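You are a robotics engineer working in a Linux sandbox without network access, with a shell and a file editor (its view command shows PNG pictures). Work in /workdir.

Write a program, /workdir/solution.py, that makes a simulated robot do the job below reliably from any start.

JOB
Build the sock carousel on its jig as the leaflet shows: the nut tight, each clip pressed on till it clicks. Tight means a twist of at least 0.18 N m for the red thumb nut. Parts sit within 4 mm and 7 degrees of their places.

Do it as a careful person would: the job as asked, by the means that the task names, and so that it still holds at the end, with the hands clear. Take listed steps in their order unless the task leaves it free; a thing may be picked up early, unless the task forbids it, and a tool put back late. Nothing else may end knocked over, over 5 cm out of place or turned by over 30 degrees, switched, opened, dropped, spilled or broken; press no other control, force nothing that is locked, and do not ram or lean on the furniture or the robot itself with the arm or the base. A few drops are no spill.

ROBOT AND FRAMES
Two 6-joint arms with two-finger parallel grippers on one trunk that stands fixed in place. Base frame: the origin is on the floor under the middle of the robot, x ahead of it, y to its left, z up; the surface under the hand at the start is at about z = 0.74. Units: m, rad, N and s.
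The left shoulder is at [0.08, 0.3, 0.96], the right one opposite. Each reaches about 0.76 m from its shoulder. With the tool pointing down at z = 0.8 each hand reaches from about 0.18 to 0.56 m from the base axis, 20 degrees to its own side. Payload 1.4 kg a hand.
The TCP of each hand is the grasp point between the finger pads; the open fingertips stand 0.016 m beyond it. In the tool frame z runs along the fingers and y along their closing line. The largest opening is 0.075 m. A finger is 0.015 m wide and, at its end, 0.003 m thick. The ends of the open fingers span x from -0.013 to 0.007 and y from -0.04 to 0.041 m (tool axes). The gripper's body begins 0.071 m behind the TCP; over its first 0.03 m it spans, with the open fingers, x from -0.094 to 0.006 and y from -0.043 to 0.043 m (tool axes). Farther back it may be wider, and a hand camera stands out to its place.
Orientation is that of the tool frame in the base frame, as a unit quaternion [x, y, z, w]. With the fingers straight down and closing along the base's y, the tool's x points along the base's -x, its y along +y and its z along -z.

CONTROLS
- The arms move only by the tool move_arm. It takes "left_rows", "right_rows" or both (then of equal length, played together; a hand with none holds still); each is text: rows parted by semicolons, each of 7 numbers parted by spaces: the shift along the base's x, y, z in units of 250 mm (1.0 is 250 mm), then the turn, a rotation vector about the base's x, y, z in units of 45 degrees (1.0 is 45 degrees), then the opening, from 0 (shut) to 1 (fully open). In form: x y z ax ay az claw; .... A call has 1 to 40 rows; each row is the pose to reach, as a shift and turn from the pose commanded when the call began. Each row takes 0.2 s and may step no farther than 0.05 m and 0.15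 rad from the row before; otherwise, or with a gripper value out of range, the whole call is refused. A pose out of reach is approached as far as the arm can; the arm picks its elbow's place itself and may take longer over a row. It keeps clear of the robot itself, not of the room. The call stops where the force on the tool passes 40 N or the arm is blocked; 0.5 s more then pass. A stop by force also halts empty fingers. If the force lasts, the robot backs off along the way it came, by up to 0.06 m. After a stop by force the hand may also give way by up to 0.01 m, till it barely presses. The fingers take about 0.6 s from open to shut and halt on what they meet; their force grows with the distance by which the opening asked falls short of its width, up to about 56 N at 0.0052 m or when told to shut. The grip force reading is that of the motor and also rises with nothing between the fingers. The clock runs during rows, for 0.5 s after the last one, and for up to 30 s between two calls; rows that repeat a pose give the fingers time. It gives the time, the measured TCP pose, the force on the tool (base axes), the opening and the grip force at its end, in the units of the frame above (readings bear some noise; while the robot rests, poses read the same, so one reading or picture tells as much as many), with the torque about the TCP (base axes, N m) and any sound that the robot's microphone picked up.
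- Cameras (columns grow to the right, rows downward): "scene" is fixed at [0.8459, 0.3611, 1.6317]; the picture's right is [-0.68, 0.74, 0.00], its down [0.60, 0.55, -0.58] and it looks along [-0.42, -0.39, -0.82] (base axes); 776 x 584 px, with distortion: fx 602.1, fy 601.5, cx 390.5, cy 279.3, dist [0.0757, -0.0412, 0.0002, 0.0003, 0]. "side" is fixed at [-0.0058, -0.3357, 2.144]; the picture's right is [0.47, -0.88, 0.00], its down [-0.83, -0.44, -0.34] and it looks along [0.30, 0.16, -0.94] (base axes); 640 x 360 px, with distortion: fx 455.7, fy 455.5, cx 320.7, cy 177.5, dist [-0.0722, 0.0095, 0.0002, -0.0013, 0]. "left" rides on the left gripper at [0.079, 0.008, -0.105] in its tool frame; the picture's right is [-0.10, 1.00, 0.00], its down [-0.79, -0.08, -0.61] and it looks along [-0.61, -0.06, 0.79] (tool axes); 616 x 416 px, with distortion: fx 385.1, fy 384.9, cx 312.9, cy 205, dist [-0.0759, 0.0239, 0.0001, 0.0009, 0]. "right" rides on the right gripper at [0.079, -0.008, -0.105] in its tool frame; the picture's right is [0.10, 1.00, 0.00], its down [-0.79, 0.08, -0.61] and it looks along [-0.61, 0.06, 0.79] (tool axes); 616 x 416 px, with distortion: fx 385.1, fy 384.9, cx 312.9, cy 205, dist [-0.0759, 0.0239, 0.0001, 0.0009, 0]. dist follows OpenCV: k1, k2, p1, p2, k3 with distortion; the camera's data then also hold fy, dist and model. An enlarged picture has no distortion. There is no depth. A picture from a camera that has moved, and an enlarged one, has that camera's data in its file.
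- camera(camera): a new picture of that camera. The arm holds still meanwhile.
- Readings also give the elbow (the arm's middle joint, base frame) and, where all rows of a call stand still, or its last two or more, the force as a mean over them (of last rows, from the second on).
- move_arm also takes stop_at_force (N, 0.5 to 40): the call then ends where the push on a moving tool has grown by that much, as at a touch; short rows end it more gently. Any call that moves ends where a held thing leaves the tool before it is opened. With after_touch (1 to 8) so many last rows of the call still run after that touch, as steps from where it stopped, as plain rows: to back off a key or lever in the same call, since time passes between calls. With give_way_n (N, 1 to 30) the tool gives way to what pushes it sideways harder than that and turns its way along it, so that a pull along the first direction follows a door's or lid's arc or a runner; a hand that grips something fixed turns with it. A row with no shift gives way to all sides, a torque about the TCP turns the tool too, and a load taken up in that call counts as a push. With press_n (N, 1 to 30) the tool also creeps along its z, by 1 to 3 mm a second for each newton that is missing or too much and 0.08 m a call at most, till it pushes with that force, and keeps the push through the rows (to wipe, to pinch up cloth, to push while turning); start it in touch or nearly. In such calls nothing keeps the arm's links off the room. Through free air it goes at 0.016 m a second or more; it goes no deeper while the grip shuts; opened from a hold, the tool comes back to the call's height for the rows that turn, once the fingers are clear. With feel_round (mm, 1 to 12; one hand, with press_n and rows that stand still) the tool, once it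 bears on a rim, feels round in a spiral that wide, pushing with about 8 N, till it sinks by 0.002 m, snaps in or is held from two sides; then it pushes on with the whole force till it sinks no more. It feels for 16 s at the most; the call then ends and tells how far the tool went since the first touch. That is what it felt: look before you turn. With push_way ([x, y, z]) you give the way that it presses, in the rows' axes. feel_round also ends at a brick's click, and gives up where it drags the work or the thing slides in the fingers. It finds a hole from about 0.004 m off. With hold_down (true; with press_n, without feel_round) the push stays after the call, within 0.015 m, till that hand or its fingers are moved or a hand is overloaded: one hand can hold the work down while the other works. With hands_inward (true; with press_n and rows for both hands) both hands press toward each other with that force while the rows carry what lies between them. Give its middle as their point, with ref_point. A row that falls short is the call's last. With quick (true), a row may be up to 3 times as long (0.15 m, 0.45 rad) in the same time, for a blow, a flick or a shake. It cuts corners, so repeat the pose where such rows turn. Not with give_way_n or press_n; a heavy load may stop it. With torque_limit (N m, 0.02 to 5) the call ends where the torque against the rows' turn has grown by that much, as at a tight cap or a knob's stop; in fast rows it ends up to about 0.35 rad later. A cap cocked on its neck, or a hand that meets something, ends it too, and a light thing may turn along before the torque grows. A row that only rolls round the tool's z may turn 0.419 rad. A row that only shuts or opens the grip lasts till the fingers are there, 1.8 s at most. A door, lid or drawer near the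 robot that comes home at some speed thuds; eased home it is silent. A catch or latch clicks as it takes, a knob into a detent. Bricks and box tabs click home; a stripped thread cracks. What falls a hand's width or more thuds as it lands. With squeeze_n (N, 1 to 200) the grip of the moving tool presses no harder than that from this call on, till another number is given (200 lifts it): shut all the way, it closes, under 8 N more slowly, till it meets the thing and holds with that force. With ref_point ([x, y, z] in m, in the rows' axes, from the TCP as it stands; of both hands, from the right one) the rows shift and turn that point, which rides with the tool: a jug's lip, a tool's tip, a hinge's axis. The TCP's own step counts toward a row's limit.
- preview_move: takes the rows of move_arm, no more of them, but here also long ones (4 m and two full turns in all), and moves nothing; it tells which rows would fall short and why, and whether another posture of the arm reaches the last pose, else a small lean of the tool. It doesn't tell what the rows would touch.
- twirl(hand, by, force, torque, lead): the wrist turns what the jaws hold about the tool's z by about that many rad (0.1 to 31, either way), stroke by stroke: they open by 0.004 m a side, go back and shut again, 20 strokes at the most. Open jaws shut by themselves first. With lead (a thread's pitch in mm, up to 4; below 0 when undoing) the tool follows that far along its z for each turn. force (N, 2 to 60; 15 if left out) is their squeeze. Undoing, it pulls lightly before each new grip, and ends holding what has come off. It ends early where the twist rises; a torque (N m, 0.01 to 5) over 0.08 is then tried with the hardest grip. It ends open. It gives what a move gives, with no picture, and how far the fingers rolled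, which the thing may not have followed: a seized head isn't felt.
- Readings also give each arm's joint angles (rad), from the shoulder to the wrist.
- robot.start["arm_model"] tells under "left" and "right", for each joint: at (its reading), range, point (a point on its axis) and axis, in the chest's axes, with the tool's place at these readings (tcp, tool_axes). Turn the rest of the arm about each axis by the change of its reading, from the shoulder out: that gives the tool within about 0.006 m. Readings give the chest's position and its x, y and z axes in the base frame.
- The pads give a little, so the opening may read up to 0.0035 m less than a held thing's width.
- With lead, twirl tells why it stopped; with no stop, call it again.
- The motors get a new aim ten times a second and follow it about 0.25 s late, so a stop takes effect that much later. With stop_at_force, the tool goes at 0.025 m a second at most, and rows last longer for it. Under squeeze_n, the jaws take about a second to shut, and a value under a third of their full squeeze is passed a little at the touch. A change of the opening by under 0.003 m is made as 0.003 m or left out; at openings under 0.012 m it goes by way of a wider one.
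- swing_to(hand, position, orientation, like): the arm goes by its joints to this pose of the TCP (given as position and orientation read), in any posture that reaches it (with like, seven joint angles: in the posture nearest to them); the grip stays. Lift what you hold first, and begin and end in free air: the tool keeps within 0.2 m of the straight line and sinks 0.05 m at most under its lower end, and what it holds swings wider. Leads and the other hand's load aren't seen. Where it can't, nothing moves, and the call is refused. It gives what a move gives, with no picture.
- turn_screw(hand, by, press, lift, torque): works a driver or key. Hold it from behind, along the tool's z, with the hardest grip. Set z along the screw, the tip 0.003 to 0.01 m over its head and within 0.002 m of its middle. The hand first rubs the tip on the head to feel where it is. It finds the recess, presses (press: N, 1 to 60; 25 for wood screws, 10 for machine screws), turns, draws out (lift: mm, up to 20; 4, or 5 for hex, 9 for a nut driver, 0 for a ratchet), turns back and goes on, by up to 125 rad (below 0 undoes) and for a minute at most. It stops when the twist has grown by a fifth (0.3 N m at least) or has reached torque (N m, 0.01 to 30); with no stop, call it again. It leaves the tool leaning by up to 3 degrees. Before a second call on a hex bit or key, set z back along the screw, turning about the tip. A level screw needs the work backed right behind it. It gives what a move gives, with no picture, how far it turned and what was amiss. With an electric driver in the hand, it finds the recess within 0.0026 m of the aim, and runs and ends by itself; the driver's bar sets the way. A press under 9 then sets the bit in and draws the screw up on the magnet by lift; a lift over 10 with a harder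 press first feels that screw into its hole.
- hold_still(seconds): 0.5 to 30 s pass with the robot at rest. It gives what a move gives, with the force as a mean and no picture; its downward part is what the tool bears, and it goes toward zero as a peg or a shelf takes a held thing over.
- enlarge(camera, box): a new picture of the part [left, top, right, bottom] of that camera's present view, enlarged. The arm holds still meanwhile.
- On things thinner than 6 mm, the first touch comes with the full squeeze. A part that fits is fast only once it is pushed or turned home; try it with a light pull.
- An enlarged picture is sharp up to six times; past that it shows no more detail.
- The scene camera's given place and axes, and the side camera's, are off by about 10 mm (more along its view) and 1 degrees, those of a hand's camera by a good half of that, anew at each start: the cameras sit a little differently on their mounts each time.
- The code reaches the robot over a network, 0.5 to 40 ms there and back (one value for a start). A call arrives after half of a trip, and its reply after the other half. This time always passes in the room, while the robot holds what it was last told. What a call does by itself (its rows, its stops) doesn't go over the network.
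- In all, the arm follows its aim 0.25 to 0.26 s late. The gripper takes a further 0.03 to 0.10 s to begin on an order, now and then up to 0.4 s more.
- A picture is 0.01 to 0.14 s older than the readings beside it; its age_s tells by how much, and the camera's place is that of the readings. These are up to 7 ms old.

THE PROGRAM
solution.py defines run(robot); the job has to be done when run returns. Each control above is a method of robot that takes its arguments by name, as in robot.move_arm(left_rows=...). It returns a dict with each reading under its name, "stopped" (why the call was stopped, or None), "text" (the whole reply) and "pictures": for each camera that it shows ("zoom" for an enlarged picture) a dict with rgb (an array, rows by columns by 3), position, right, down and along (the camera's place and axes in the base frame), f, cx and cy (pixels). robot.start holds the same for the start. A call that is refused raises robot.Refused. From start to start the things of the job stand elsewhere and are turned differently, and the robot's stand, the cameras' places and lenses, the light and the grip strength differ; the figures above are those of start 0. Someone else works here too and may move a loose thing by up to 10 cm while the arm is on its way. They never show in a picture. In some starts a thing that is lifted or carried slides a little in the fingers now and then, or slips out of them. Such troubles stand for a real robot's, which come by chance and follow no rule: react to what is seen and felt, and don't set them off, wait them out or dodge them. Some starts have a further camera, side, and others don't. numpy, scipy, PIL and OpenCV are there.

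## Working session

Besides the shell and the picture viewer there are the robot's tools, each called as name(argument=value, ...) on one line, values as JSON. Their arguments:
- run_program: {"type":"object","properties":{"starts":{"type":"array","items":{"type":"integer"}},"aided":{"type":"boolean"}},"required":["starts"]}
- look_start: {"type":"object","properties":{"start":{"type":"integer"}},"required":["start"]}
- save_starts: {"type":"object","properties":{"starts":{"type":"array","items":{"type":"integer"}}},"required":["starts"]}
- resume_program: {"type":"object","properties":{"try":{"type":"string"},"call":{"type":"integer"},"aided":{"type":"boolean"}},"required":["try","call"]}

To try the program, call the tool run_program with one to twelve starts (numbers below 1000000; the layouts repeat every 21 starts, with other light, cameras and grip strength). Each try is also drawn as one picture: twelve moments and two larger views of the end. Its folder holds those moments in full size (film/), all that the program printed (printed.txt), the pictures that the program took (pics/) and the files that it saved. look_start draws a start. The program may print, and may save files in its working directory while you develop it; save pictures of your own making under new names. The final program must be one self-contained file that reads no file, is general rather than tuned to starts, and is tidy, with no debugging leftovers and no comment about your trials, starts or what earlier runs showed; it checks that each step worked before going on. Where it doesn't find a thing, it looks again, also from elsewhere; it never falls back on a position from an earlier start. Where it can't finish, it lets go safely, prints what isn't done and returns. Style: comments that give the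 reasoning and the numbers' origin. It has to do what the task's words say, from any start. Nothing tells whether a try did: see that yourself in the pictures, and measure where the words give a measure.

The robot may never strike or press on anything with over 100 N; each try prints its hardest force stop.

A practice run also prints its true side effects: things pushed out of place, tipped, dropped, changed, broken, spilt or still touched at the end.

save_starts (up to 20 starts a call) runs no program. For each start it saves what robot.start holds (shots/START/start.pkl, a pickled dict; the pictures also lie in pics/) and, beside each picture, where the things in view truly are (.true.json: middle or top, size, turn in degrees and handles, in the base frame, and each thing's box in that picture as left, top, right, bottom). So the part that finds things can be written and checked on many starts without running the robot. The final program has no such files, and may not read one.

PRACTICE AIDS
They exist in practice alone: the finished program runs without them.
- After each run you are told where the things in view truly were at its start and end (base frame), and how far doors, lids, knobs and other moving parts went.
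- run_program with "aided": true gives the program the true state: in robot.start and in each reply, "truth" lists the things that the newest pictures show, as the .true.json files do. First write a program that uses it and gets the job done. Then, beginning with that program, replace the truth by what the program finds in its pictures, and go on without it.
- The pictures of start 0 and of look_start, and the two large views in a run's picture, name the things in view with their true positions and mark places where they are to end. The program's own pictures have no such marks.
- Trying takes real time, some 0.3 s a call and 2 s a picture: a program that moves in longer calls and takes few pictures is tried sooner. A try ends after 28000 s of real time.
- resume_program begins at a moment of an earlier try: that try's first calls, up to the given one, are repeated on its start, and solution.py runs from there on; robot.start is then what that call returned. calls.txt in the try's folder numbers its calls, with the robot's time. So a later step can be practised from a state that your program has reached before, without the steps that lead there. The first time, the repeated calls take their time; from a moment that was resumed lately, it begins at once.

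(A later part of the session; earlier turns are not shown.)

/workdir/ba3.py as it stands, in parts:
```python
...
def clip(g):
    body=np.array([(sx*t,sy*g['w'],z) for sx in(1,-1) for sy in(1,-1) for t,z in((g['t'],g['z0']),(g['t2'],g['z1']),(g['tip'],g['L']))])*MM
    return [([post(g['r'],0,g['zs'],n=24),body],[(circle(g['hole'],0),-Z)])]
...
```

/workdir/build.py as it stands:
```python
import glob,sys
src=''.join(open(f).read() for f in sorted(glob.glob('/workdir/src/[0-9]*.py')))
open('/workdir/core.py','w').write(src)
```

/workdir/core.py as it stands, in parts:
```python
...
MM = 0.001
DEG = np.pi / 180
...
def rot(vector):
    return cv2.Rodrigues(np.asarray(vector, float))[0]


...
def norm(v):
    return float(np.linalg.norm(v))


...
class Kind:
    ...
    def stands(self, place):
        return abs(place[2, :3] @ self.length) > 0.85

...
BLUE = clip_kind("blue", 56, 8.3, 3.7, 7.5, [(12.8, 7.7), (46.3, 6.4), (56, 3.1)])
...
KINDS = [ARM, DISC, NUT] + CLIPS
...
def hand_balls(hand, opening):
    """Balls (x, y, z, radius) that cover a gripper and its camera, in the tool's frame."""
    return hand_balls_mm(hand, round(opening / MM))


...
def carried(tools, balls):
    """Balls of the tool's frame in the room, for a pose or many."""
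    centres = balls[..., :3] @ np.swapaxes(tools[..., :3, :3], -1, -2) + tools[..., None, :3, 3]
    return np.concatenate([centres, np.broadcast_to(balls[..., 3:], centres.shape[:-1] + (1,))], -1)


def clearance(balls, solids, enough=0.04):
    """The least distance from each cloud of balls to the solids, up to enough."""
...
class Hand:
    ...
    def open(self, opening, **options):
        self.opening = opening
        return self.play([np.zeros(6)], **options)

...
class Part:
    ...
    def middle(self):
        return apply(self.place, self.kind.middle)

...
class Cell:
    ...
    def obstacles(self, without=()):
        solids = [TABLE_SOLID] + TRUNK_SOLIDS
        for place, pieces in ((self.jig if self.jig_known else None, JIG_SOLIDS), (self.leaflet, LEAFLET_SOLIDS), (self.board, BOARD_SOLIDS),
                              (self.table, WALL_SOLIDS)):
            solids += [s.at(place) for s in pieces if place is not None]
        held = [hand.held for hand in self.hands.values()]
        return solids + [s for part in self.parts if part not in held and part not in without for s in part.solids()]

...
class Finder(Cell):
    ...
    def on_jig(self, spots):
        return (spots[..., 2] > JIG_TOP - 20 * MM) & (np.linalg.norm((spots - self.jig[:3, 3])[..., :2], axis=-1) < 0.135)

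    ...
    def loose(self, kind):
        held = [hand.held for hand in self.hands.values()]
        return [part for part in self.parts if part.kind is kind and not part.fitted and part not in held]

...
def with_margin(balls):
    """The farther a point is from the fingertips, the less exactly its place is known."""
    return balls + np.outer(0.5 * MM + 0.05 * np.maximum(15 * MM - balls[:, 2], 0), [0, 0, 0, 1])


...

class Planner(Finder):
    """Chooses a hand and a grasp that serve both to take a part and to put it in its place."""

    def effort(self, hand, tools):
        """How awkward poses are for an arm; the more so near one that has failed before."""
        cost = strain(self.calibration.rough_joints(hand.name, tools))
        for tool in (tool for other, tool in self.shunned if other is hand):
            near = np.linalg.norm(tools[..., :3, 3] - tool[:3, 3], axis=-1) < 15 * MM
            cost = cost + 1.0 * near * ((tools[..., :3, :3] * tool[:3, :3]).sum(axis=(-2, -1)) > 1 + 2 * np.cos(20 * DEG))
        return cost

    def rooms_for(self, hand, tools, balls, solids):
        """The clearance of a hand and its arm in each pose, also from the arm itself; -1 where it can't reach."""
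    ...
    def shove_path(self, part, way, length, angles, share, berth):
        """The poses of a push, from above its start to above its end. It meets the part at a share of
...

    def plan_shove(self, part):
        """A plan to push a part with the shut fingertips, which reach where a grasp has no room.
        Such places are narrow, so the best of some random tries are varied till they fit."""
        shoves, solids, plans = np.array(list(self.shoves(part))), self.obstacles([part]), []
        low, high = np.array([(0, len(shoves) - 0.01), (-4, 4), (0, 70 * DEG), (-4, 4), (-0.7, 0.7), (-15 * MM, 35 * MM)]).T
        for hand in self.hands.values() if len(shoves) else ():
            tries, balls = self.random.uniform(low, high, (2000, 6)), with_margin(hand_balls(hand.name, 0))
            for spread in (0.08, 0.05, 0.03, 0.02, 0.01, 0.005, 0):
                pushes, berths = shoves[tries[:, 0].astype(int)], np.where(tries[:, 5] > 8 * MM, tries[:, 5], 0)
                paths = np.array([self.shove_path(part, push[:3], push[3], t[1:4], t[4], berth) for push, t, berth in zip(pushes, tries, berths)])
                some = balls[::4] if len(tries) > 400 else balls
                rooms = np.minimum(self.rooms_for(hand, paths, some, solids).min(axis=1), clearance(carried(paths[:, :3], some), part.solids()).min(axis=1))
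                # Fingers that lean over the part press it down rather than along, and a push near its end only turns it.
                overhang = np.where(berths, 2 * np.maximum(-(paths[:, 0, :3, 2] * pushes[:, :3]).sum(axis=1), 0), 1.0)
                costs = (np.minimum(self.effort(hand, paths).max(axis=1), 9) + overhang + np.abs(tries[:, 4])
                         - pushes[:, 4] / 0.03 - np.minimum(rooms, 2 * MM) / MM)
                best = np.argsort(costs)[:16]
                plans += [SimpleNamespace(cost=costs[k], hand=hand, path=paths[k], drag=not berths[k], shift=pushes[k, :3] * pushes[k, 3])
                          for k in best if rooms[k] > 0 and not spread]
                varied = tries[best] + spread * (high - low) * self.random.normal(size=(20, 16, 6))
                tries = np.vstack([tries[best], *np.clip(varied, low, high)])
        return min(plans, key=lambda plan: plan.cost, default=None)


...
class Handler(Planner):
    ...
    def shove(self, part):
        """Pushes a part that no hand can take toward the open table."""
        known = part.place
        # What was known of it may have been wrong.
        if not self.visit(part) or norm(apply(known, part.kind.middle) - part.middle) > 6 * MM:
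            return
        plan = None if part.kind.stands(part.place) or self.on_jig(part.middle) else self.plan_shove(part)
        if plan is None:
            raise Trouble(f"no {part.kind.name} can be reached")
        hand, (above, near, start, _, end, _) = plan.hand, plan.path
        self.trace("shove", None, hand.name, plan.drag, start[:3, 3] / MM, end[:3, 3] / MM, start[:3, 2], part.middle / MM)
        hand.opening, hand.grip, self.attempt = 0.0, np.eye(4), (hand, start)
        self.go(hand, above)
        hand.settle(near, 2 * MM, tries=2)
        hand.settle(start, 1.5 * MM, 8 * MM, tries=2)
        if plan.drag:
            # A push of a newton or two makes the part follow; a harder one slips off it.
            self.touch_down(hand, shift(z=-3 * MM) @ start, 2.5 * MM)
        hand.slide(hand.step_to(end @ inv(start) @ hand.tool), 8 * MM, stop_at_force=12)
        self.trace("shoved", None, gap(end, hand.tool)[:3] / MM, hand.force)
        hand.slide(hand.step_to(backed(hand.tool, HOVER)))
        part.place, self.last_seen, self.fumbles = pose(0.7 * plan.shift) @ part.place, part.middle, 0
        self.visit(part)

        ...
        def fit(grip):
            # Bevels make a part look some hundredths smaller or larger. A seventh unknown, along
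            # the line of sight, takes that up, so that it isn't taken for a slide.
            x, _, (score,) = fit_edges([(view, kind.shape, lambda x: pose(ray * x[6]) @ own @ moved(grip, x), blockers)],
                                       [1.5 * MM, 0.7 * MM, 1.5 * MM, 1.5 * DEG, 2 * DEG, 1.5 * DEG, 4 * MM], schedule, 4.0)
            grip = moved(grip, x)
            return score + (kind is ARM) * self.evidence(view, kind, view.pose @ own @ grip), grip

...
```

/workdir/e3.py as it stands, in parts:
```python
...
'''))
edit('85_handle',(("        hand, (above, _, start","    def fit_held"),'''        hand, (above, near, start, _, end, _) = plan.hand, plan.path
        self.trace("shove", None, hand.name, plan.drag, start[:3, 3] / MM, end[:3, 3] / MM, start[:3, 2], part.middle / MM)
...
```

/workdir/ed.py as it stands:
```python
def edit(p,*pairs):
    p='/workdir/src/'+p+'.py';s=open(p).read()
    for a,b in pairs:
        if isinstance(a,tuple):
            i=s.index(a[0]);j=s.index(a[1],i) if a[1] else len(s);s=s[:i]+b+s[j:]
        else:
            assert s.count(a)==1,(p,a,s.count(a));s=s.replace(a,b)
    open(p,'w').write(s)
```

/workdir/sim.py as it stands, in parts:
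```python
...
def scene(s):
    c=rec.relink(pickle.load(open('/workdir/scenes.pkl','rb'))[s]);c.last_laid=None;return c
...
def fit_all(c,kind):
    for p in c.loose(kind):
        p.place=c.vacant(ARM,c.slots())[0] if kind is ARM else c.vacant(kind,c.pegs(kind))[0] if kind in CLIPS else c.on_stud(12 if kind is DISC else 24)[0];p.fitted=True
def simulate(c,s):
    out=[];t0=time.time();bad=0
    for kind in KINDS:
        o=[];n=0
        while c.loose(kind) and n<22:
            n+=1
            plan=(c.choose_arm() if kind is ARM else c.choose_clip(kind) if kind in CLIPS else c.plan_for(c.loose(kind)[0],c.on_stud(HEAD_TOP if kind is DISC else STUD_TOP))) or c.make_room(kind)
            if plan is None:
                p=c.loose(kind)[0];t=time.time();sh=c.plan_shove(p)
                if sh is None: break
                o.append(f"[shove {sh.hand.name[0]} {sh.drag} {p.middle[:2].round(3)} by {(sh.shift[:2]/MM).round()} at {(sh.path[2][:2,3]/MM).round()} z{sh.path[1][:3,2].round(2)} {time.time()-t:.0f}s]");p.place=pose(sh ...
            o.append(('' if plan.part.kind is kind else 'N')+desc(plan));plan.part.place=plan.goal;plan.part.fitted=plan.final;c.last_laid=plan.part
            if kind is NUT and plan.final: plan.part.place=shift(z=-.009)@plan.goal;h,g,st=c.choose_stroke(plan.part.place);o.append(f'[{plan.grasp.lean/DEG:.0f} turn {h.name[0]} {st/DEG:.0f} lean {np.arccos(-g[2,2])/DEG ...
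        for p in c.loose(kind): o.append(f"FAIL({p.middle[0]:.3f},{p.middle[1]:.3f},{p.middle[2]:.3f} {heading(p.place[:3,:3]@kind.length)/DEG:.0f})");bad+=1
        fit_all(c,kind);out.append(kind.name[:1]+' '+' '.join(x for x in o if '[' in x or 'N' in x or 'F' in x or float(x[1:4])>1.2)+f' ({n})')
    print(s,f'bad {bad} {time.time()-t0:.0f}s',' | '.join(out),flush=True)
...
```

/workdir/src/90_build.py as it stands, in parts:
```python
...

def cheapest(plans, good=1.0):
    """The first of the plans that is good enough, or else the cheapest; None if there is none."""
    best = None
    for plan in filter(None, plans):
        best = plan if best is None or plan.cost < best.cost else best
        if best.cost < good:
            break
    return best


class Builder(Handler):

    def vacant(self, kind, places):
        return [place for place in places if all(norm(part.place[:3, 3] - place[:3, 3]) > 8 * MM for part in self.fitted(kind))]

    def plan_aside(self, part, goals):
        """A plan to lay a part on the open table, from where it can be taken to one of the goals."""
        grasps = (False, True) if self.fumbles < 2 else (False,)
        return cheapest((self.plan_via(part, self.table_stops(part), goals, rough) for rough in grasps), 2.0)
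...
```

```bash
cd /workdir && cat > q9.py <<'EOF'
from sim import *
import core
c=scene(18);kind=BLUE;p=min(c.loose(kind),key=lambda p:norm(p.middle[:2]-(.18,-.132)))
rng=np.random.default_rng(1)
low, high = np.array([(-4, 4), (0, 70 * DEG), (-4, 4), (-0.9, 0.9)]).T
for fitted in (0,1):
 if fitted:
  for k in KINDS[:4]: fit_all(c,k)
 solids=c.obstacles([p])
 for hand in c.hands.values():
  balls=with_margin(hand_balls(hand.name,0))[::2]
  for a in (-100,-75):
    way=rot(Z*a*DEG)@X
    tries=rng.uniform(low,high,(3000,4))
    for spread in (.08,.05,.03,.02,.01,.005,.003,0):
        paths=np.array([c.shove_path(p,way,.04,t[:3],t[3],0) for t in tries])
        r=c.rooms_for(hand,paths,balls,solids)
        k=np.argsort(-r.min(axis=1))[:16];b=k[0];res=(r[b]/MM,paths[b][2][:3,3],paths[b][2][:3,2],paths[b][2][:3,0],tries[b][3:],c.effort(hand,paths[b]))
        tries=np.clip(tries[k]+spread*(high-low)*rng.normal(size=(20,16,4))*(np.arange(20)>0)[:,None,None],low,high).reshape(-1,4)
    print(fitted,hand.name,a,*[x.round(2) for x in res])
EOF
OMP_NUM_THREADS=1 python q9.py
```

```text
0 left -100 [13.76  2.23 -1.71  1.72 -1.75  9.71] [ 0.21 -0.14  0.78] [-0.15 -0.25 -0.96] [-0.34  0.92 -0.19] [-0.9] [0. 0. 0. 0. 0. 0.]
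0 left -75 [12.03  2.48  1.16  1.4   3.05 17.7 ] [ 0.21 -0.14  0.78] [-0.11 -0.19 -0.98] [-0.33  0.93 -0.14] [-0.89] [0.   0.   0.   0.   0.1  0.11]
0 right -100 [16.57  5.88  3.19  5.    3.39 15.65] [ 0.21 -0.15  0.78] [-0.31  0.63 -0.71] [-0.02 -0.75 -0.66] [-0.84] [0.   0.02 0.03 0.04 0.04 0.  ]
0 right -75 [16.19  8.35  5.15  6.3  10.   26.42] [ 0.21 -0.15  0.78] [-0.26  0.59 -0.76] [-0.04 -0.8  -0.6 ] [-0.83] [0.01 0.04 0.05 0.04 0.03 0.  ]
1 left -100 [11.54  1.95 -3.77 -3.66 -3.86 10.89] [ 0.21 -0.14  0.78] [-0.17 -0.25 -0.95] [-0.2   0.96 -0.21] [-0.9] [0. 0. 0. 0. 0. 0.]
1 left -75 [ 3.59 -1.01 -2.11 -2.32 -2.4   8.23] [ 0.2  -0.13  0.78] [-0.09 -0.39 -0.92] [-0.31  0.88 -0.35] [-0.86] [0. 0. 0. 0. 0. 0.]
1 right -100 [10.85  4.99  2.64  2.64  2.64 15.53] [ 0.21 -0.15  0.77] [-0.36  0.63 -0.69] [0.15 0.77 0.62] [-0.9] [0. 0. 0. 0. 0. 0.]
1 right -75 [11.15  5.52  4.57  4.75  4.75 23.24] [ 0.2  -0.15  0.77] [-0.31  0.62 -0.72] [0.04 0.77 0.64] [-0.69] [0.   0.02 0.03 0.01 0.   0.  ]
```

```bash
cd /workdir && cat > e4.py <<'EOF'
from ed import edit
edit('80_plan',
(("    def plan_shove(self",None),'''    def plan_shove(self, part, hand, drag):
        """A plan to push or drag a part with the shut fingertips, which reach where a grasp has no room.
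        Such places are narrow, so the best of some random tries are varied till they fit."""
        shoves, solids, balls = np.array(list(self.shoves(part))), self.obstacles([part]), with_margin(hand_balls(hand.name, 0))
        if not len(shoves):
            return None
        # A try: which push, the share of its length, three angles of the tool, the place along the part, the berth.
        low, high = np.array([(0, len(shoves) - 0.01), (0.5, 1), (-4, 4), (0, 70 * DEG), (-4, 4), (-0.8, 0.8), (0, 0) if drag else (8 * MM, 35 * MM)]).T
        tries = self.random.uniform(low, high, (3000, 7))
        for spread in (0.08, 0.05, 0.03, 0.02, 0.01, 0.005, 0.003):
            pushes, some = shoves[tries[:, 0].astype(int)], balls[::4] if spread > 0.01 else balls
            paths = np.array([self.shove_path(part, push[:3], push[3] * t[1], t[2:5], *t[5:]) for push, t in zip(pushes, tries)])
            rooms = np.minimum(self.rooms_for(hand, paths, some, solids).min(axis=1), clearance(carried(paths[:, :3], some), part.solids()).min(axis=1))
            # Fingers that lean over the part press it down rather than along, and a push near its end only turns it.
            overhang = 1.0 if drag else 2 * np.maximum(-(paths[:, 0, :3, 2] * pushes[:, :3]).sum(axis=1), 0)
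            costs = (np.minimum(self.effort(hand, paths).max(axis=1), 9) + overhang + np.abs(tries[:, 5])
                     - pushes[:, 4] * tries[:, 1] / 0.03 + np.maximum(2 * MM - rooms, 0) / MM)
            best = np.argsort(costs)[:25]
            k, shifts = best[0], pushes[:, :3] * pushes[:, 3:4] * tries[:, 1:2]
            varied = tries[best] + spread * (high - low) * self.random.normal(size=(16, 25, 7))
            tries = np.vstack([tries[best], *np.clip(varied, low, high)])
        return SimpleNamespace(cost=costs[k], hand=hand, path=paths[k], drag=drag, shift=shifts[k]) if rooms[k] > 0 else None
'''))
s=open('src/90_build.py').read()
i=s.index('def cheapest');j=s.index('class Builder')
ch=s[i:j];open('src/90_build.py','w').write(s[:i]+s[j:])
edit('80_plan',("class Planner(Finder):",ch+"class Planner(Finder):"))
edit('85_handle',("        plan = None if part.kind.stands(part.place) or self.on_jig(part.middle) else self.plan_shove(part)\n",
"""        lying = not part.kind.stands(part.place) and not self.on_jig(part.middle)
        plan = cheapest((self.plan_shove(part, hand, drag) for drag in (False, True) for hand in self.hands.values() if lying), -0.5)
"""))
EOF
python e4.py && python build.py && sed -i 's/sh=c.plan_shove(p)/sh=cheapest((c.plan_shove(p,h,d) for d in (False,True) for h in c.hands.values()),-.5)/' sim.py
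(OMP_NUM_THREADS=1 timeout 550 python sim.py 3  > s1.txt 2>&1 &  OMP_NUM_THREADS=1 timeout 550 python sim.py 18 > s2.txt 2>&1; wait); cat s1.txt s2.txt
```

```text
3 bad 0 133s a l0.7[peg]> [shove l True [0.63  0.099] by [-8. 44.] at [624. 106.] z[ 0.4  -0.39 -0.83] 18s] l1.1[peg]> (8) | c  (1) | t [-18 turn l 170 lean 12] (2) | y r1.1[end]> (14) | b r0.7[0,8]> r0.7[15,8]> (12)
18 bad 0 157s a  (5) | c  (1) | t [0 turn r 200 lean 0] (2) | y r1.3[0,16]> [shove r False [ 0.175 -0.397] by [ 6. 34.] at [ 173. -455.] z[-0.5   0.17 -0.85] 9s] [shove r False [ 0.18 -0.37] by [-8. 43.] at [ 193. -408.] z[-0.44  0.41 -0.8 ] 17s] [shove r False [ 0.174 -0.336] by [ 9. 49.] at [ 176. -383.] z[-0.63  0.37 -0.68] 9s] r1.6[0,24]> (17) | b r0.7[15,16]> [shove r True [ 0.18  -0.132] by [  5. -29.] at [ 204. -151.] z[-0.21  0.68 -0.71] 20s] [shove r True [ 0.184 -0.155] by [ 38. -32.] at [ 199. -168.] z[-0.31  0.58 -0.75] 20s] r1.5[-45,0]> (14)
```

run_program(starts=[33,34,35,36,37,38,39,40,42,44,45,52], aided=true)

```text
start 33: the program ran to its end; ended at 1242 s after 885 calls; force stops 0; side effects: none; picture: runs/029_start33/film.png
truly, at the start (base frame, m): carousel arm middle [0.429, 0.164, 0.75], turned 148.0 degrees; carousel arm middle [0.278, 0.307, 0.75], turned 0.0 degrees; carousel arm middle [0.445, 0.227, 0.75], turned 1.0 degrees; carousel arm middle [0.274, 0.447, 0.75], turned -122.0 degrees; carousel arm middle [0.614, 0.225, 0.75], turned -67.0 degrees; clamp disc middle [0.466, 0.336, 0.746], turned 105.0 degrees; red thumb nut middle [0.28, 0.13, 0.748], turned 90.0 degrees; yellow sock clip middle [0.236, -0.206, 0.746], turned 156.0 degrees; yellow sock clip middle [0.469, -0.332, 0.758], turned -132.0 degrees; yellow sock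 clip middle [0.329, -0.451, 0.746], turned -4.0 degrees; yellow sock clip middle [0.566, -0.132, 0.746], turned -29.0 degrees; yellow sock clip middle [0.264, -0.442, 0.747], turned -24.0 degrees; blue sock clip middle [0.235, -0.106, 0.748], turned -126.0 degrees; blue sock clip middle [0.359, -0.224, 0.748], turned 164.0 degrees; blue sock clip middle [0.267, -0.115, 0.748], turned 77.0 degrees; blue sock clip middle [0.4, -0.292, 0.76], turned -17.0 degrees
truly, at the end (base frame, m): carousel arm middle [0.439, 0.019, 0.83], turned 70.0 degrees; carousel arm middle [0.352, -0.091, 0.83], turned -148.0 degrees; carousel arm middle [0.434, -0.122, 0.83], turned -75.0 degrees; carousel arm middle [0.355, -0.006, 0.83], turned 143.0 degrees; carousel arm middle [0.489, -0.052, 0.83], turned -2.0 degrees; clamp disc middle [0.414, -0.05, 0.838], turned 105.0 degrees; red thumb nut middle [0.414, -0.051, 0.852], turned 94.0 degrees; yellow sock clip middle [0.354, -0.089, 0.856], turned 32.0 degrees; yellow sock clip middle [0.433, -0.12, 0.856], turned 104.0 degrees; yellow sock clip middle [0.438, 0.017, 0.856], turned -109.0 degrees; yellow sock clip middle [0.356, -0.007, 0.856], turned -37.0 degrees; yellow sock clip middle [0.487, -0.052, 0.856], turned 177.0 degrees; blue sock clip middle [0.446, -0.168, 0.86], turned 104.0 degrees; blue sock clip middle [0.312, -0.116, 0.86], turned 31.0 degrees; blue sock clip middle [0.316, 0.023, 0.86], turned -36.0 degrees; blue sock clip middle [0.455, 0.064, 0.86], turned -110.0 degrees
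[5, 1, 1, 5, 5] 885 calls, wall 2888 cpu 92 []

start 34: the program ran to its end; ended at 1270 s after 876 calls; force stops 0; side effects: none; picture: runs/029_start34/film.png
truly, at the start (base frame, m): carousel arm middle [0.492, 0.067, 0.75], turned -137.0 degrees; carousel arm middle [0.447, 0.204, 0.75], turned 99.0 degrees; carousel arm middle [0.29, 0.238, 0.75], turned 22.0 degrees; carousel arm middle [0.196, 0.091, 0.75], turned 57.0 degrees; carousel arm middle [0.321, 0.324, 0.75], turned -2.0 degrees; clamp disc middle [0.29, 0.088, 0.746], turned 97.0 degrees; red thumb nut middle [0.361, 0.066, 0.748], turned 135.0 degrees; yellow sock clip middle [0.318, -0.403, 0.758], turned -132.0 degrees; yellow sock clip middle [0.497, -0.333, 0.754], turned 5.0 degrees; yellow sock clip middle [0.404, -0.445, 0.758], turned -145.0 degrees; yellow sock clip middle [0.235, -0.394, 0.758], turned 62.0 degrees; yellow sock clip middle [0.198, -0.52, 0.746], turned 108.0 degrees; blue sock clip middle [0.26, -0.469, 0.755], turned -91.0 degrees; blue sock clip middle [0.31, -0.329, 0.76], turned 3.0 degrees; blue sock clip middle [0.448, -0.305, 0.748], turned 104.0 degrees; blue sock clip middle [0.384, -0.381, 0.76], turned -82.0 degrees
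truly, at the end (base frame, m): carousel arm middle [0.438, -0.105, 0.83], turned -4.0 degrees; carousel arm middle [0.306, -0.053, 0.83], turned 140.0 degrees; carousel arm middle [0.381, -0.173, 0.83], turned -77.0 degrees; carousel arm middle [0.391, -0.031, 0.83], turned 70.0 degrees; carousel arm middle [0.303, -0.143, 0.83], turned -145.0 degrees; clamp disc middle [0.364, -0.101, 0.838], turned 98.0 degrees; red thumb nut middle [0.364, -0.101, 0.852], turned 143.0 degrees; yellow sock clip middle [0.381, -0.171, 0.856], turned -77.0 degrees; yellow sock clip middle [0.308, -0.055, 0.856], turned -39.0 degrees; yellow sock clip middle [0.39, -0.033, 0.856], turned -111.0 degrees; yellow sock clip middle [0.305, -0.142, 0.856], turned 35.0 degrees; yellow sock clip middle [0.436, -0.105, 0.856], turned -4.0 degrees; blue sock clip middle [0.407, 0.014, 0.86], turned -110.0 degrees; blue sock clip middle [0.264, -0.171, 0.86], turned 34.0 degrees; blue sock clip middle [0.27, -0.023, 0.86], turned 140.0 degrees; blue sock clip middle [0.485, -0.109, 0.86], turned 175.0 degrees
[5, 1, 1, 5, 5] 876 calls, wall 2808 cpu 149 ["669 the blue clip doesn't go on"]

start 35: the program ran to its end; ended at 1589 s after 1155 calls; force stops 0; side effects: none; picture: runs/029_start35/film.png
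truly, at the start (base frame, m): carousel arm middle [0.497, 0.216, 0.75], turned 113.0 degrees; carousel arm middle [0.66, 0.312, 0.75], turned -78.0 degrees; carousel arm middle [0.499, 0.478, 0.75], turned -19.0 degrees; carousel arm middle [0.475, 0.361, 0.75], turned -176.0 degrees; carousel arm middle [0.312, 0.098, 0.75], turned -134.0 degrees; clamp disc middle [0.627, 0.054, 0.746], turned -9.0 degrees; red thumb nut middle [0.408, 0.182, 0.748], turned -55.0 degrees; yellow sock clip middle [0.312, -0.204, 0.746], turned -152.0 degrees; yellow sock clip middle [0.628, -0.129, 0.746], turned 109.0 degrees; yellow sock clip middle [0.411, -0.341, 0.758], turned -13.0 degrees; yellow sock clip middle [0.628, -0.314, 0.746], turned 67.0 degrees; yellow sock clip middle [0.309, -0.28, 0.758], turned -24.0 degrees; blue sock clip middle [0.392, -0.402, 0.748], turned -63.0 degrees; blue sock clip middle [0.399, -0.191, 0.748], turned 131.0 degrees; blue sock clip middle [0.485, -0.296, 0.76], turned 169.0 degrees; blue sock clip middle [0.387, -0.271, 0.76], turned 176.0 degrees
truly, at the end (base frame, m): carousel arm middle [0.404, -0.04, 0.83], turned -146.0 degrees; carousel arm middle [0.486, -0.07, 0.83], turned -74.0 degrees; carousel arm middle [0.538, -0.004, 0.83], turned -5.0 degrees; carousel arm middle [0.406, 0.046, 0.83], turned 142.0 degrees; carousel arm middle [0.493, 0.069, 0.83], turned 66.0 degrees; clamp disc middle [0.465, 0.001, 0.838], turned -38.0 degrees; red thumb nut middle [0.465, 0.001, 0.852], turned -36.0 degrees; yellow sock clip middle [0.405, -0.039, 0.856], turned 33.0 degrees; yellow sock clip middle [0.408, 0.045, 0.856], turned -38.0 degrees; yellow sock clip middle [0.492, 0.067, 0.856], turned -113.0 degrees; yellow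 sock clip middle [0.536, -0.004, 0.856], turned 175.0 degrees; yellow sock clip middle [0.485, -0.068, 0.856], turned -75.0 degrees; blue sock clip middle [0.586, -0.008, 0.86], turned 175.0 degrees; blue sock clip middle [0.364, -0.067, 0.86], turned 33.0 degrees; blue sock clip middle [0.512, 0.113, 0.86], turned -113.0 degrees; blue sock clip middle [0.499, -0.116, 0.86], turned 105.0 degrees
[5, 1, 1, 5, 5] 1155 calls, wall 3328 cpu 120 ["989 the blue clip doesn't click", "1029 the blue clip doesn't go on", "1074 the blue clip doesn't click", "1112 the blue clip doesn't click"]

start 36: the program ran to its end; ended at 1360 s after 994 calls; force stops 0; side effects: none; picture: runs/029_start36/film.png
truly, at the start (base frame, m): carousel arm middle [0.483, 0.271, 0.75], turned 14.0 degrees; carousel arm middle [0.288, 0.016, 0.75], turned -108.0 degrees; carousel arm middle [0.363, 0.418, 0.75], turned -179.0 degrees; carousel arm middle [0.672, 0.345, 0.75], turned -25.0 degrees; carousel arm middle [0.48, 0.462, 0.75], turned -116.0 degrees; clamp disc middle [0.697, 0.435, 0.746], turned -166.0 degrees; red thumb nut middle [0.385, 0.32, 0.748], turned 114.0 degrees; yellow sock clip middle [0.523, -0.206, 0.758], turned 14.0 degrees; yellow sock clip middle [0.441, -0.283, 0.746], turned 35.0 degrees; yellow sock clip middle [0.55, -0.32, 0.746], turned 147.0 degrees; yellow sock clip middle [0.451, -0.077, 0.746], turned 25.0 degrees; yellow sock clip middle [0.562, -0.037, 0.746], turned -41.0 degrees; blue sock clip middle [0.435, -0.21, 0.76], turned -129.0 degrees; blue sock clip middle [0.613, -0.275, 0.748], turned -126.0 degrees; blue sock clip middle [0.649, 0.022, 0.748], turned 93.0 degrees; blue sock clip middle [0.371, -0.028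, 0.748], turned -88.0 degrees
truly, at the end (base frame, m): carousel arm middle [0.49, 0.168, 0.83], turned 69.0 degrees; carousel arm middle [0.487, 0.028, 0.83], turned -72.0 degrees; carousel arm middle [0.408, 0.146, 0.83], turned 140.0 degrees; carousel arm middle [0.54, 0.095, 0.83], turned -4.0 degrees; carousel arm middle [0.402, 0.059, 0.83], turned -148.0 degrees; clamp disc middle [0.465, 0.1, 0.838], turned -170.0 degrees; red thumb nut middle [0.465, 0.099, 0.852], turned 125.0 degrees; yellow sock clip middle [0.489, 0.166, 0.856], turned -111.0 degrees; yellow sock clip middle [0.487, 0.03, 0.856], turned 108.0 degrees; yellow sock clip middle [0.537, 0.095, 0.856], turned -3.0 degrees; yellow sock clip middle [0.404, 0.06, 0.856], turned -147.0 degrees; yellow sock clip middle [0.409, 0.145, 0.856], turned -39.0 degrees; blue sock clip middle [0.502, -0.018, 0.86], turned -73.0 degrees; blue sock clip middle [0.587, 0.091, 0.86], turned -3.0 degrees; blue sock clip middle [0.361, 0.033, 0.86], turned -146.0 degrees; blue sock clip middle [0.371, 0.177, 0.86], turned 140.0 degrees
[5, 1, 1, 5, 5] 994 calls, wall 2922 cpu 96 ["283 the clamp disc doesn't go on"]

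start 37: the program ran to its end; ended at 1884 s after 1093 calls; force stops 0; side effects: none; picture: runs/029_start37/film.png
truly, at the start (base frame, m): carousel arm middle [0.278, 0.015, 0.75], turned 168.0 degrees; carousel arm middle [0.531, 0.092, 0.75], turned 171.0 degrees; carousel arm middle [0.318, 0.299, 0.75], turned -87.0 degrees; carousel arm middle [0.318, 0.168, 0.75], turned -171.0 degrees; carousel arm middle [0.471, 0.298, 0.75], turned -116.0 degrees; clamp disc middle [0.278, 0.085, 0.746], turned -98.0 degrees; red thumb nut middle [0.435, 0.072, 0.748], turned -90.0 degrees; yellow sock clip middle [0.327, -0.419, 0.758], turned 125.0 degrees; yellow sock clip middle [0.533, -0.304, 0.746], turned -90.0 degrees; yellow sock clip middle [0.275, -0.311, 0.746], turned 28.0 degrees; yellow sock clip middle [0.304, -0.244, 0.746], turned -66.0 degrees; yellow sock clip middle [0.602, -0.204, 0.746], turned -26.0 degrees; blue sock clip middle [0.582, -0.521, 0.748], turned 146.0 degrees; blue sock clip middle [0.447, -0.448, 0.76], turned -174.0 degrees; blue sock clip middle [0.29, -0.565, 0.748], turned -35.0 degrees; blue sock clip middle [0.601, -0.454, 0.748], turned -152.0 degrees
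truly, at the end (base frame, m): carousel arm middle [0.49, -0.154, 0.83], turned -3.0 degrees; carousel arm middle [0.354, -0.193, 0.83], turned -144.0 degrees; carousel arm middle [0.356, -0.104, 0.83], turned 141.0 degrees; carousel arm middle [0.435, -0.221, 0.83], turned -74.0 degrees; carousel arm middle [0.44, -0.081, 0.83], turned 69.0 degrees; clamp disc middle [0.415, -0.151, 0.838], turned -97.0 degrees; red thumb nut middle [0.415, -0.15, 0.852], turned -74.0 degrees; yellow sock clip middle [0.356, -0.192, 0.856], turned 36.0 degrees; yellow sock clip middle [0.434, -0.219, 0.856], turned 104.0 degrees; yellow sock clip middle [0.548, -0.248, 0.746], turned -96.0 degrees; yellow sock clip middle [0.358, -0.106, 0.856], turned -40.0 degrees; yellow sock clip middle [0.44, -0.083, 0.856], turned 69.0 degrees; blue sock clip middle [0.316, -0.221, 0.86], turned 34.0 degrees; blue sock clip middle [0.537, -0.156, 0.86], turned 176.0 degrees; blue sock clip middle [0.457, -0.036, 0.86], turned -110.0 degrees; blue sock clip middle [0.448, -0.267, 0.86], turned 104.0 degrees
[5, 1, 1, 5, 5] 1093 calls, wall 4032 cpu 460 ["718 the blue clip doesn't go on", "757 the right arm can't reach a pose", '976 no blue clip could be fetched', '1012 no blue clip could be fetched']

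start 38: the program ran to its end; ended at 1384 s after 1013 calls; force stops 0; side effects: none; picture: runs/029_start38/film.png
truly, at the start (base frame, m): carousel arm middle [0.415, 0.261, 0.75], turned 15.0 degrees; carousel arm middle [0.562, 0.234, 0.75], turned 167.0 degrees; carousel arm middle [0.588, 0.159, 0.75], turned -18.0 degrees; carousel arm middle [0.322, 0.144, 0.75], turned -138.0 degrees; carousel arm middle [0.464, 0.541, 0.75], turned 177.0 degrees; clamp disc middle [0.475, 0.392, 0.746], turned -28.0 degrees; red thumb nut middle [0.3, 0.346, 0.748], turned -165.0 degrees; yellow sock clip middle [0.318, 0.027, 0.746], turned 120.0 degrees; yellow sock clip middle [0.641, -0.111, 0.746], turned 63.0 degrees; yellow sock clip middle [0.379, -0.382, 0.746], turned -52.0 degrees; yellow sock clip middle [0.539, -0.151, 0.746], turned -47.0 degrees; yellow sock clip middle [0.529, -0.411, 0.746], turned -55.0 degrees; blue sock clip middle [0.601, -0.258, 0.755], turned 3.0 degrees; blue sock clip middle [0.463, -0.202, 0.748], turned 31.0 degrees; blue sock clip middle [0.451, -0.288, 0.76], turned -22.0 degrees; blue sock clip middle [0.266, -0.27, 0.748], turned 98.0 degrees
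truly, at the end (base frame, m): carousel arm middle [0.538, -0.001, 0.83], turned -3.0 degrees; carousel arm middle [0.403, -0.042, 0.83], turned -144.0 degrees; carousel arm middle [0.492, -0.067, 0.83], turned -67.0 degrees; carousel arm middle [0.49, 0.071, 0.83], turned 68.0 degrees; carousel arm middle [0.405, 0.046, 0.83], turned 144.0 degrees; clamp disc middle [0.464, 0.002, 0.838], turned -56.0 degrees; red thumb nut middle [0.463, 0.002, 0.852], turned 71.0 degrees; yellow sock clip middle [0.406, 0.045, 0.856], turned 143.0 degrees; yellow sock clip middle [0.489, 0.068, 0.856], turned -111.0 degrees; yellow sock clip middle [0.491, -0.065, 0.856], turned -68.0 degrees; yellow sock clip middle [0.405, -0.04, 0.856], turned -143.0 degrees; yellow sock clip middle [0.536, -0.001, 0.856], turned 174.0 degrees; blue sock clip middle [0.586, -0.004, 0.86], turned 0.0 degrees; blue sock clip middle [0.365, -0.07, 0.86], turned 36.0 degrees; blue sock clip middle [0.511, -0.111, 0.86], turned -67.0 degrees; blue sock clip middle [0.508, 0.115, 0.86], turned 69.0 degrees
[5, 1, 1, 5, 5] 1013 calls, wall 2994 cpu 99 ["805 the blue clip doesn't click", '824 a pose is out of reach']

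start 39: the program ran to its end; ended at 1704 s after 1032 calls; force stops 1, the hardest at 40 N; side effects: none; picture: runs/029_start39/film.png
truly, at the start (base frame, m): carousel arm middle [0.514, 0.142, 0.75], turned 42.0 degrees; carousel arm middle [0.538, -0.144, 0.75], turned -93.0 degrees; carousel arm middle [0.293, 0.174, 0.75], turned -115.0 degrees; carousel arm middle [0.227, 0.423, 0.75], turned -3.0 degrees; carousel arm middle [0.472, 0.26, 0.75], turned -169.0 degrees; clamp disc middle [0.232, 0.059, 0.746], turned 35.0 degrees; red thumb nut middle [0.187, 0.261, 0.748], turned -128.0 degrees; yellow sock clip middle [0.492, -0.275, 0.746], turned 35.0 degrees; yellow sock clip middle [0.199, -0.31, 0.746], turned 33.0 degrees; yellow sock clip middle [0.234, -0.292, 0.746], turned 133.0 degrees; yellow sock clip middle [0.175, -0.397, 0.746], turned 97.0 degrees; yellow sock clip middle [0.272, -0.421, 0.758], turned 50.0 degrees; blue sock clip middle [0.347, -0.368, 0.76], turned -139.0 degrees; blue sock clip middle [0.18, -0.132, 0.748], turned 160.0 degrees; blue sock clip middle [0.358, -0.269, 0.748], turned -62.0 degrees; blue sock clip middle [0.441, -0.45, 0.76], turned -173.0 degrees
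truly, at the end (base frame, m): carousel arm middle [0.301, -0.137, 0.83], turned -148.0 degrees; carousel arm middle [0.384, -0.169, 0.83], turned -74.0 degrees; carousel arm middle [0.439, -0.102, 0.83], turned -4.0 degrees; carousel arm middle [0.392, -0.029, 0.83], turned 68.0 degrees; carousel arm middle [0.306, -0.052, 0.83], turned 142.0 degrees; clamp disc middle [0.364, -0.098, 0.838], turned 29.0 degrees; red thumb nut middle [0.364, -0.098, 0.852], turned -121.0 degrees; yellow sock clip middle [0.383, -0.167, 0.856], turned 105.0 degrees; yellow sock clip middle [0.436, -0.102, 0.856], turned 175.0 degrees; yellow sock clip middle [0.391, -0.031, 0.856], turned -111.0 degrees; blue sock clip middle [0.268, -0.022, 0.86], turned -39.0 degrees; blue sock clip middle [0.176, -0.128, 0.748], turned 160.0 degrees; blue sock clip middle [0.396, -0.215, 0.86], turned 106.0 degrees; blue sock clip middle [0.26, -0.163, 0.86], turned 32.0 degrees; blue sock clip middle [0.486, -0.105, 0.86], turned -4.0 degrees; carousel hub middle [0.364, -0.098, 0.804], turned -93.0 degrees
[5, 1, 1, 5, 5] 1032 calls, wall 3642 cpu 396 ['927 no blue clip can be reached', '951 no blue clip can be reached', '954 no blue clip can be reached', '961 no blue clip can be reached', '971 no blue clip can be reached']

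start 40: the program ran to its end; ended at 1381 s after 967 calls; force stops 0; side effects: none; picture: runs/029_start40/film.png
truly, at the start (base frame, m): carousel arm middle [0.63, 0.205, 0.75], turned -128.0 degrees; carousel arm middle [0.401, 0.269, 0.75], turned 36.0 degrees; carousel arm middle [0.499, 0.521, 0.75], turned 177.0 degrees; carousel arm middle [0.442, 0.407, 0.75], turned 34.0 degrees; carousel arm middle [0.276, 0.527, 0.75], turned -80.0 degrees; clamp disc middle [0.265, 0.199, 0.746], turned 173.0 degrees; red thumb nut middle [0.256, 0.332, 0.748], turned -23.0 degrees; yellow sock clip middle [0.504, -0.327, 0.747], turned -94.0 degrees; yellow sock clip middle [0.518, -0.069, 0.746], turned 139.0 degrees; yellow sock clip middle [0.423, -0.343, 0.746], turned -79.0 degrees; yellow sock clip middle [0.441, -0.246, 0.758], turned -144.0 degrees; yellow sock clip middle [0.607, 0.019, 0.746], turned -172.0 degrees; blue sock clip middle [0.223, -0.296, 0.748], turned -66.0 degrees; blue sock clip middle [0.596, -0.255, 0.748], turned 108.0 degrees; blue sock clip middle [0.382, -0.363, 0.748], turned -156.0 degrees; blue sock clip middle [0.365, -0.141, 0.748], turned -86.0 degrees
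truly, at the end (base frame, m): carousel arm middle [0.49, 0.046, 0.83], turned -3.0 degrees; carousel arm middle [0.437, -0.021, 0.83], turned -72.0 degrees; carousel arm middle [0.355, 0.092, 0.83], turned 144.0 degrees; carousel arm middle [0.441, 0.119, 0.83], turned 69.0 degrees; carousel arm middle [0.355, 0.004, 0.83], turned -143.0 degrees; clamp disc middle [0.415, 0.048, 0.838], turned 177.0 degrees; red thumb nut middle [0.415, 0.049, 0.852], turned -11.0 degrees; yellow sock clip middle [0.437, -0.019, 0.856], turned 108.0 degrees; yellow sock clip middle [0.357, 0.005, 0.856], turned 37.0 degrees; yellow sock clip middle [0.488, 0.046, 0.856], turned 177.0 degrees; yellow sock clip middle [0.44, 0.117, 0.856], turned 69.0 degrees; yellow sock clip middle [0.357, 0.091, 0.856], turned -35.0 degrees; blue sock clip middle [0.452, -0.067, 0.86], turned -73.0 degrees; blue sock clip middle [0.458, 0.163, 0.86], turned -109.0 degrees; blue sock clip middle [0.538, 0.043, 0.86], turned -2.0 degrees; blue sock clip middle [0.317, 0.121, 0.86], turned -36.0 degrees
[5, 1, 1, 5, 5] 967 calls, wall 2946 cpu 137 ["418 the right arm can't reach a pose", "756 the blue clip doesn't go on"]

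start 42: the program ran to its end; ended at 1877 s after 1398 calls; force stops 0; side effects: none; picture: runs/029_start42/film.png
truly, at the start (base frame, m): carousel arm middle [0.434, 0.199, 0.75], turned 5.0 degrees; carousel arm middle [0.537, 0.332, 0.75], turned -11.0 degrees; carousel arm middle [0.607, 0.035, 0.75], turned -87.0 degrees; carousel arm middle [0.379, 0.094, 0.75], turned -87.0 degrees; carousel arm middle [0.385, 0.268, 0.75], turned -34.0 degrees; clamp disc middle [0.618, 0.261, 0.746], turned 115.0 degrees; red thumb nut middle [0.516, 0.119, 0.748], turned 167.0 degrees; yellow sock clip middle [0.361, -0.33, 0.758], turned 73.0 degrees; yellow sock clip middle [0.316, -0.515, 0.746], turned -21.0 degrees; yellow sock clip middle [0.406, -0.431, 0.758], turned 133.0 degrees; yellow sock clip middle [0.272, -0.455, 0.746], turned 54.0 degrees; yellow sock clip middle [0.526, -0.336, 0.758], turned -19.0 degrees; blue sock clip middle [0.477, -0.512, 0.748], turned -100.0 degrees; blue sock clip middle [0.453, -0.486, 0.748], turned 69.0 degrees; blue sock clip middle [0.354, -0.279, 0.748], turned 44.0 degrees; blue sock clip middle [0.611, -0.252, 0.748], turned -55.0 degrees
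truly, at the end (base frame, m): carousel arm middle [0.491, -0.022, 0.847], turned 68.0 degrees; carousel arm middle [0.538, -0.096, 0.842], turned -4.0 degrees; carousel arm middle [0.404, -0.134, 0.835], turned -145.0 degrees; carousel arm middle [0.404, -0.047, 0.842], turned 144.0 degrees; carousel arm middle [0.483, -0.162, 0.835], turned -75.0 degrees; clamp disc middle [0.464, -0.093, 0.848], turned 115.0 degrees; red thumb nut middle [0.463, -0.093, 0.862], turned 170.0 degrees; yellow sock clip middle [0.405, -0.051, 0.868], turned -35.0 degrees; yellow sock clip middle [0.489, -0.026, 0.872], turned -113.0 degrees; yellow sock clip middle [0.405, -0.134, 0.86], turned 35.0 degrees; yellow sock clip middle [0.535, -0.098, 0.868], turned 176.0 degrees; yellow sock clip middle [0.482, -0.162, 0.861], turned 105.0 degrees; blue sock clip middle [0.377, -0.1, 0.848], turned 180.0 degrees; blue sock clip middle [0.495, -0.21, 0.861], turned -75.0 degrees; blue sock clip middle [0.364, -0.021, 0.873], turned -37.0 degrees; blue sock clip middle [0.364, -0.163, 0.861], turned -146.0 degrees
CRASH Trouble("the blue clip doesn't go on")
[5, 1, 1, 5, 3] 1398 calls, wall 4008 cpu 167 ["924 the blue clip didn't stay on its peg", '993 no blue clip could be fetched', "1062 the blue clip doesn't go on", "1109 the blue clip doesn't click", "1154 the blue clip doesn't click", "1197 the blue clip doesn't go on", "1240 the blue clip doesn't go on", "1291 the blue clip doesn't click"]

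start 44: the program ran to its end; ended at 1309 s after 846 calls; force stops 0; side effects: none; picture: runs/029_start44/film.png
truly, at the start (base frame, m): carousel arm middle [0.364, 0.24, 0.75], turned 120.0 degrees; carousel arm middle [0.477, 0.269, 0.75], turned 130.0 degrees; carousel arm middle [0.332, 0.343, 0.75], turned -161.0 degrees; carousel arm middle [0.223, 0.476, 0.75], turned 22.0 degrees; carousel arm middle [0.417, 0.485, 0.75], turned 81.0 degrees; clamp disc middle [0.335, 0.455, 0.746], turned -21.0 degrees; red thumb nut middle [0.636, 0.311, 0.748], turned 156.0 degrees; yellow sock clip middle [0.434, -0.331, 0.747], turned -133.0 degrees; yellow sock clip middle [0.178, -0.096, 0.746], turned 103.0 degrees; yellow sock clip middle [0.504, -0.066, 0.746], turned 2.0 degrees; yellow sock clip middle [0.478, -0.247, 0.758], turned -16.0 degrees; yellow sock clip middle [0.327, -0.152, 0.746], turned 2.0 degrees; blue sock clip middle [0.382, -0.259, 0.76], turned -76.0 degrees; blue sock clip middle [0.316, -0.355, 0.748], turned -64.0 degrees; blue sock clip middle [0.178, -0.334, 0.748], turned 47.0 degrees; blue sock clip middle [0.526, -0.149, 0.748], turned -86.0 degrees
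truly, at the end (base frame, m): carousel arm middle [0.439, 0.045, 0.83], turned -3.0 degrees; carousel arm middle [0.303, 0.006, 0.83], turned -146.0 degrees; carousel arm middle [0.307, 0.095, 0.83], turned 141.0 degrees; carousel arm middle [0.392, 0.118, 0.83], turned 68.0 degrees; carousel arm middle [0.386, -0.024, 0.83], turned -74.0 degrees; clamp disc middle [0.364, 0.048, 0.838], turned -17.0 degrees; red thumb nut middle [0.364, 0.048, 0.852], turned 170.0 degrees; yellow sock clip middle [0.391, 0.115, 0.856], turned -110.0 degrees; yellow sock clip middle [0.436, 0.045, 0.856], turned 179.0 degrees; yellow sock clip middle [0.305, 0.008, 0.856], turned 35.0 degrees; yellow sock clip middle [0.385, -0.022, 0.856], turned -75.0 degrees; yellow sock clip middle [0.309, 0.093, 0.856], turned -39.0 degrees; blue sock clip middle [0.27, 0.125, 0.86], turned -38.0 degrees; blue sock clip middle [0.409, 0.162, 0.86], turned -111.0 degrees; blue sock clip middle [0.486, 0.043, 0.86], turned -2.0 degrees; blue sock clip middle [0.399, -0.069, 0.86], turned -76.0 degrees
[5, 1, 1, 5, 5] 846 calls, wall 2851 cpu 210 []

start 45: the program ran to its end; ended at 1760 s after 1167 calls; force stops 0; side effects: none; picture: runs/029_start45/film.png
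truly, at the start (base frame, m): carousel arm middle [0.354, 0.239, 0.75], turned 179.0 degrees; carousel arm middle [0.322, 0.042, 0.75], turned -89.0 degrees; carousel arm middle [0.63, 0.099, 0.75], turned 32.0 degrees; carousel arm middle [0.431, 0.444, 0.75], turned 88.0 degrees; carousel arm middle [0.531, 0.481, 0.75], turned 40.0 degrees; clamp disc middle [0.48, 0.239, 0.746], turned -125.0 degrees; red thumb nut middle [0.677, 0.269, 0.748], turned -111.0 degrees; yellow sock clip middle [0.498, -0.13, 0.746], turned 21.0 degrees; yellow sock clip middle [0.331, -0.056, 0.746], turned 109.0 degrees; yellow sock clip middle [0.375, -0.332, 0.747], turned -1.0 degrees; yellow sock clip middle [0.426, -0.105, 0.746], turned 148.0 degrees; yellow sock clip middle [0.604, -0.195, 0.746], turned -87.0 degrees; blue sock clip middle [0.272, -0.07, 0.748], turned -94.0 degrees; blue sock clip middle [0.393, -0.237, 0.76], turned 52.0 degrees; blue sock clip middle [0.314, -0.217, 0.76], turned 144.0 degrees; blue sock clip middle [0.62, -0.07, 0.748], turned 178.0 degrees
truly, at the end (base frame, m): carousel arm middle [0.405, 0.096, 0.83], turned 142.0 degrees; carousel arm middle [0.486, -0.019, 0.83], turned -74.0 degrees; carousel arm middle [0.405, 0.008, 0.83], turned -144.0 degrees; carousel arm middle [0.491, 0.121, 0.83], turned 68.0 degrees; carousel arm middle [0.538, 0.045, 0.83], turned -8.0 degrees; clamp disc middle [0.464, 0.052, 0.838], turned -135.0 degrees; red thumb nut middle [0.464, 0.052, 0.852], turned -103.0 degrees; yellow sock clip middle [0.406, 0.009, 0.856], turned 35.0 degrees; yellow sock clip middle [0.407, 0.095, 0.856], turned -38.0 degrees; yellow sock clip middle [0.536, 0.045, 0.856], turned 174.0 degrees; yellow sock clip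 middle [0.485, -0.017, 0.856], turned 106.0 degrees; yellow sock clip middle [0.49, 0.119, 0.856], turned -111.0 degrees; blue sock clip middle [0.509, 0.165, 0.86], turned 70.0 degrees; blue sock clip middle [0.499, -0.065, 0.86], turned 106.0 degrees; blue sock clip middle [0.586, 0.038, 0.86], turned 172.0 degrees; blue sock clip middle [0.366, -0.02, 0.86], turned -145.0 degrees
[5, 1, 1, 5, 5] 1167 calls, wall 3656 cpu 299 ["1008 the blue clip doesn't click", "1049 the blue clip doesn't click", "1085 the blue clip doesn't click", '1109 a pose is out of reach', '1128 a pose is out of reach']

start 52: the program ran to its end; ended at 1199 s after 850 calls; force stops 0; side effects: none; picture: runs/029_start52/film.png
truly, at the start (base frame, m): carousel arm middle [0.52, 0.45, 0.75], turned 16.0 degrees; carousel arm middle [0.597, 0.15, 0.75], turned -77.0 degrees; carousel arm middle [0.293, 0.261, 0.75], turned 167.0 degrees; carousel arm middle [0.465, 0.291, 0.75], turned 134.0 degrees; carousel arm middle [0.259, 0.023, 0.75], turned -80.0 degrees; clamp disc middle [0.523, 0.187, 0.746], turned 122.0 degrees; red thumb nut middle [0.275, 0.173, 0.748], turned -100.0 degrees; yellow sock clip middle [0.226, -0.306, 0.746], turned 120.0 degrees; yellow sock clip middle [0.344, -0.153, 0.746], turned 163.0 degrees; yellow sock clip middle [0.242, -0.401, 0.746], turned 58.0 degrees; yellow sock clip middle [0.606, -0.281, 0.746], turned -143.0 degrees; yellow sock clip middle [0.371, -0.27, 0.758], turned 47.0 degrees; blue sock clip middle [0.434, -0.185, 0.748], turned 106.0 degrees; blue sock clip middle [0.381, -0.394, 0.748], turned 37.0 degrees; blue sock clip middle [0.606, -0.056, 0.748], turned -52.0 degrees; blue sock clip middle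 [0.511, -0.374, 0.748], turned -5.0 degrees
truly, at the end (base frame, m): carousel arm middle [0.436, -0.071, 0.83], turned -74.0 degrees; carousel arm middle [0.49, -0.004, 0.83], turned -3.0 degrees; carousel arm middle [0.44, 0.069, 0.83], turned 70.0 degrees; carousel arm middle [0.352, -0.041, 0.83], turned -147.0 degrees; carousel arm middle [0.357, 0.046, 0.83], turned 141.0 degrees; clamp disc middle [0.414, -0.001, 0.838], turned 88.0 degrees; red thumb nut middle [0.415, -0.001, 0.852], turned -54.0 degrees; yellow sock clip middle [0.439, 0.066, 0.856], turned -110.0 degrees; yellow sock clip middle [0.358, 0.044, 0.856], turned -39.0 degrees; yellow sock clip middle [0.487, -0.004, 0.856], turned 177.0 degrees; yellow sock clip middle [0.435, -0.069, 0.856], turned 106.0 degrees; yellow sock clip middle [0.354, -0.04, 0.856], turned 32.0 degrees; blue sock clip middle [0.312, -0.067, 0.86], turned 32.0 degrees; blue sock clip middle [0.537, -0.006, 0.86], turned 176.0 degrees; blue sock clip middle [0.319, 0.076, 0.86], turned -38.0 degrees; blue sock clip middle [0.449, -0.117, 0.86], turned -74.0 degrees
[5, 1, 1, 5, 5] 850 calls, wall 2710 cpu 110 ['646 the blue clip slipped out of the fingers']
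```

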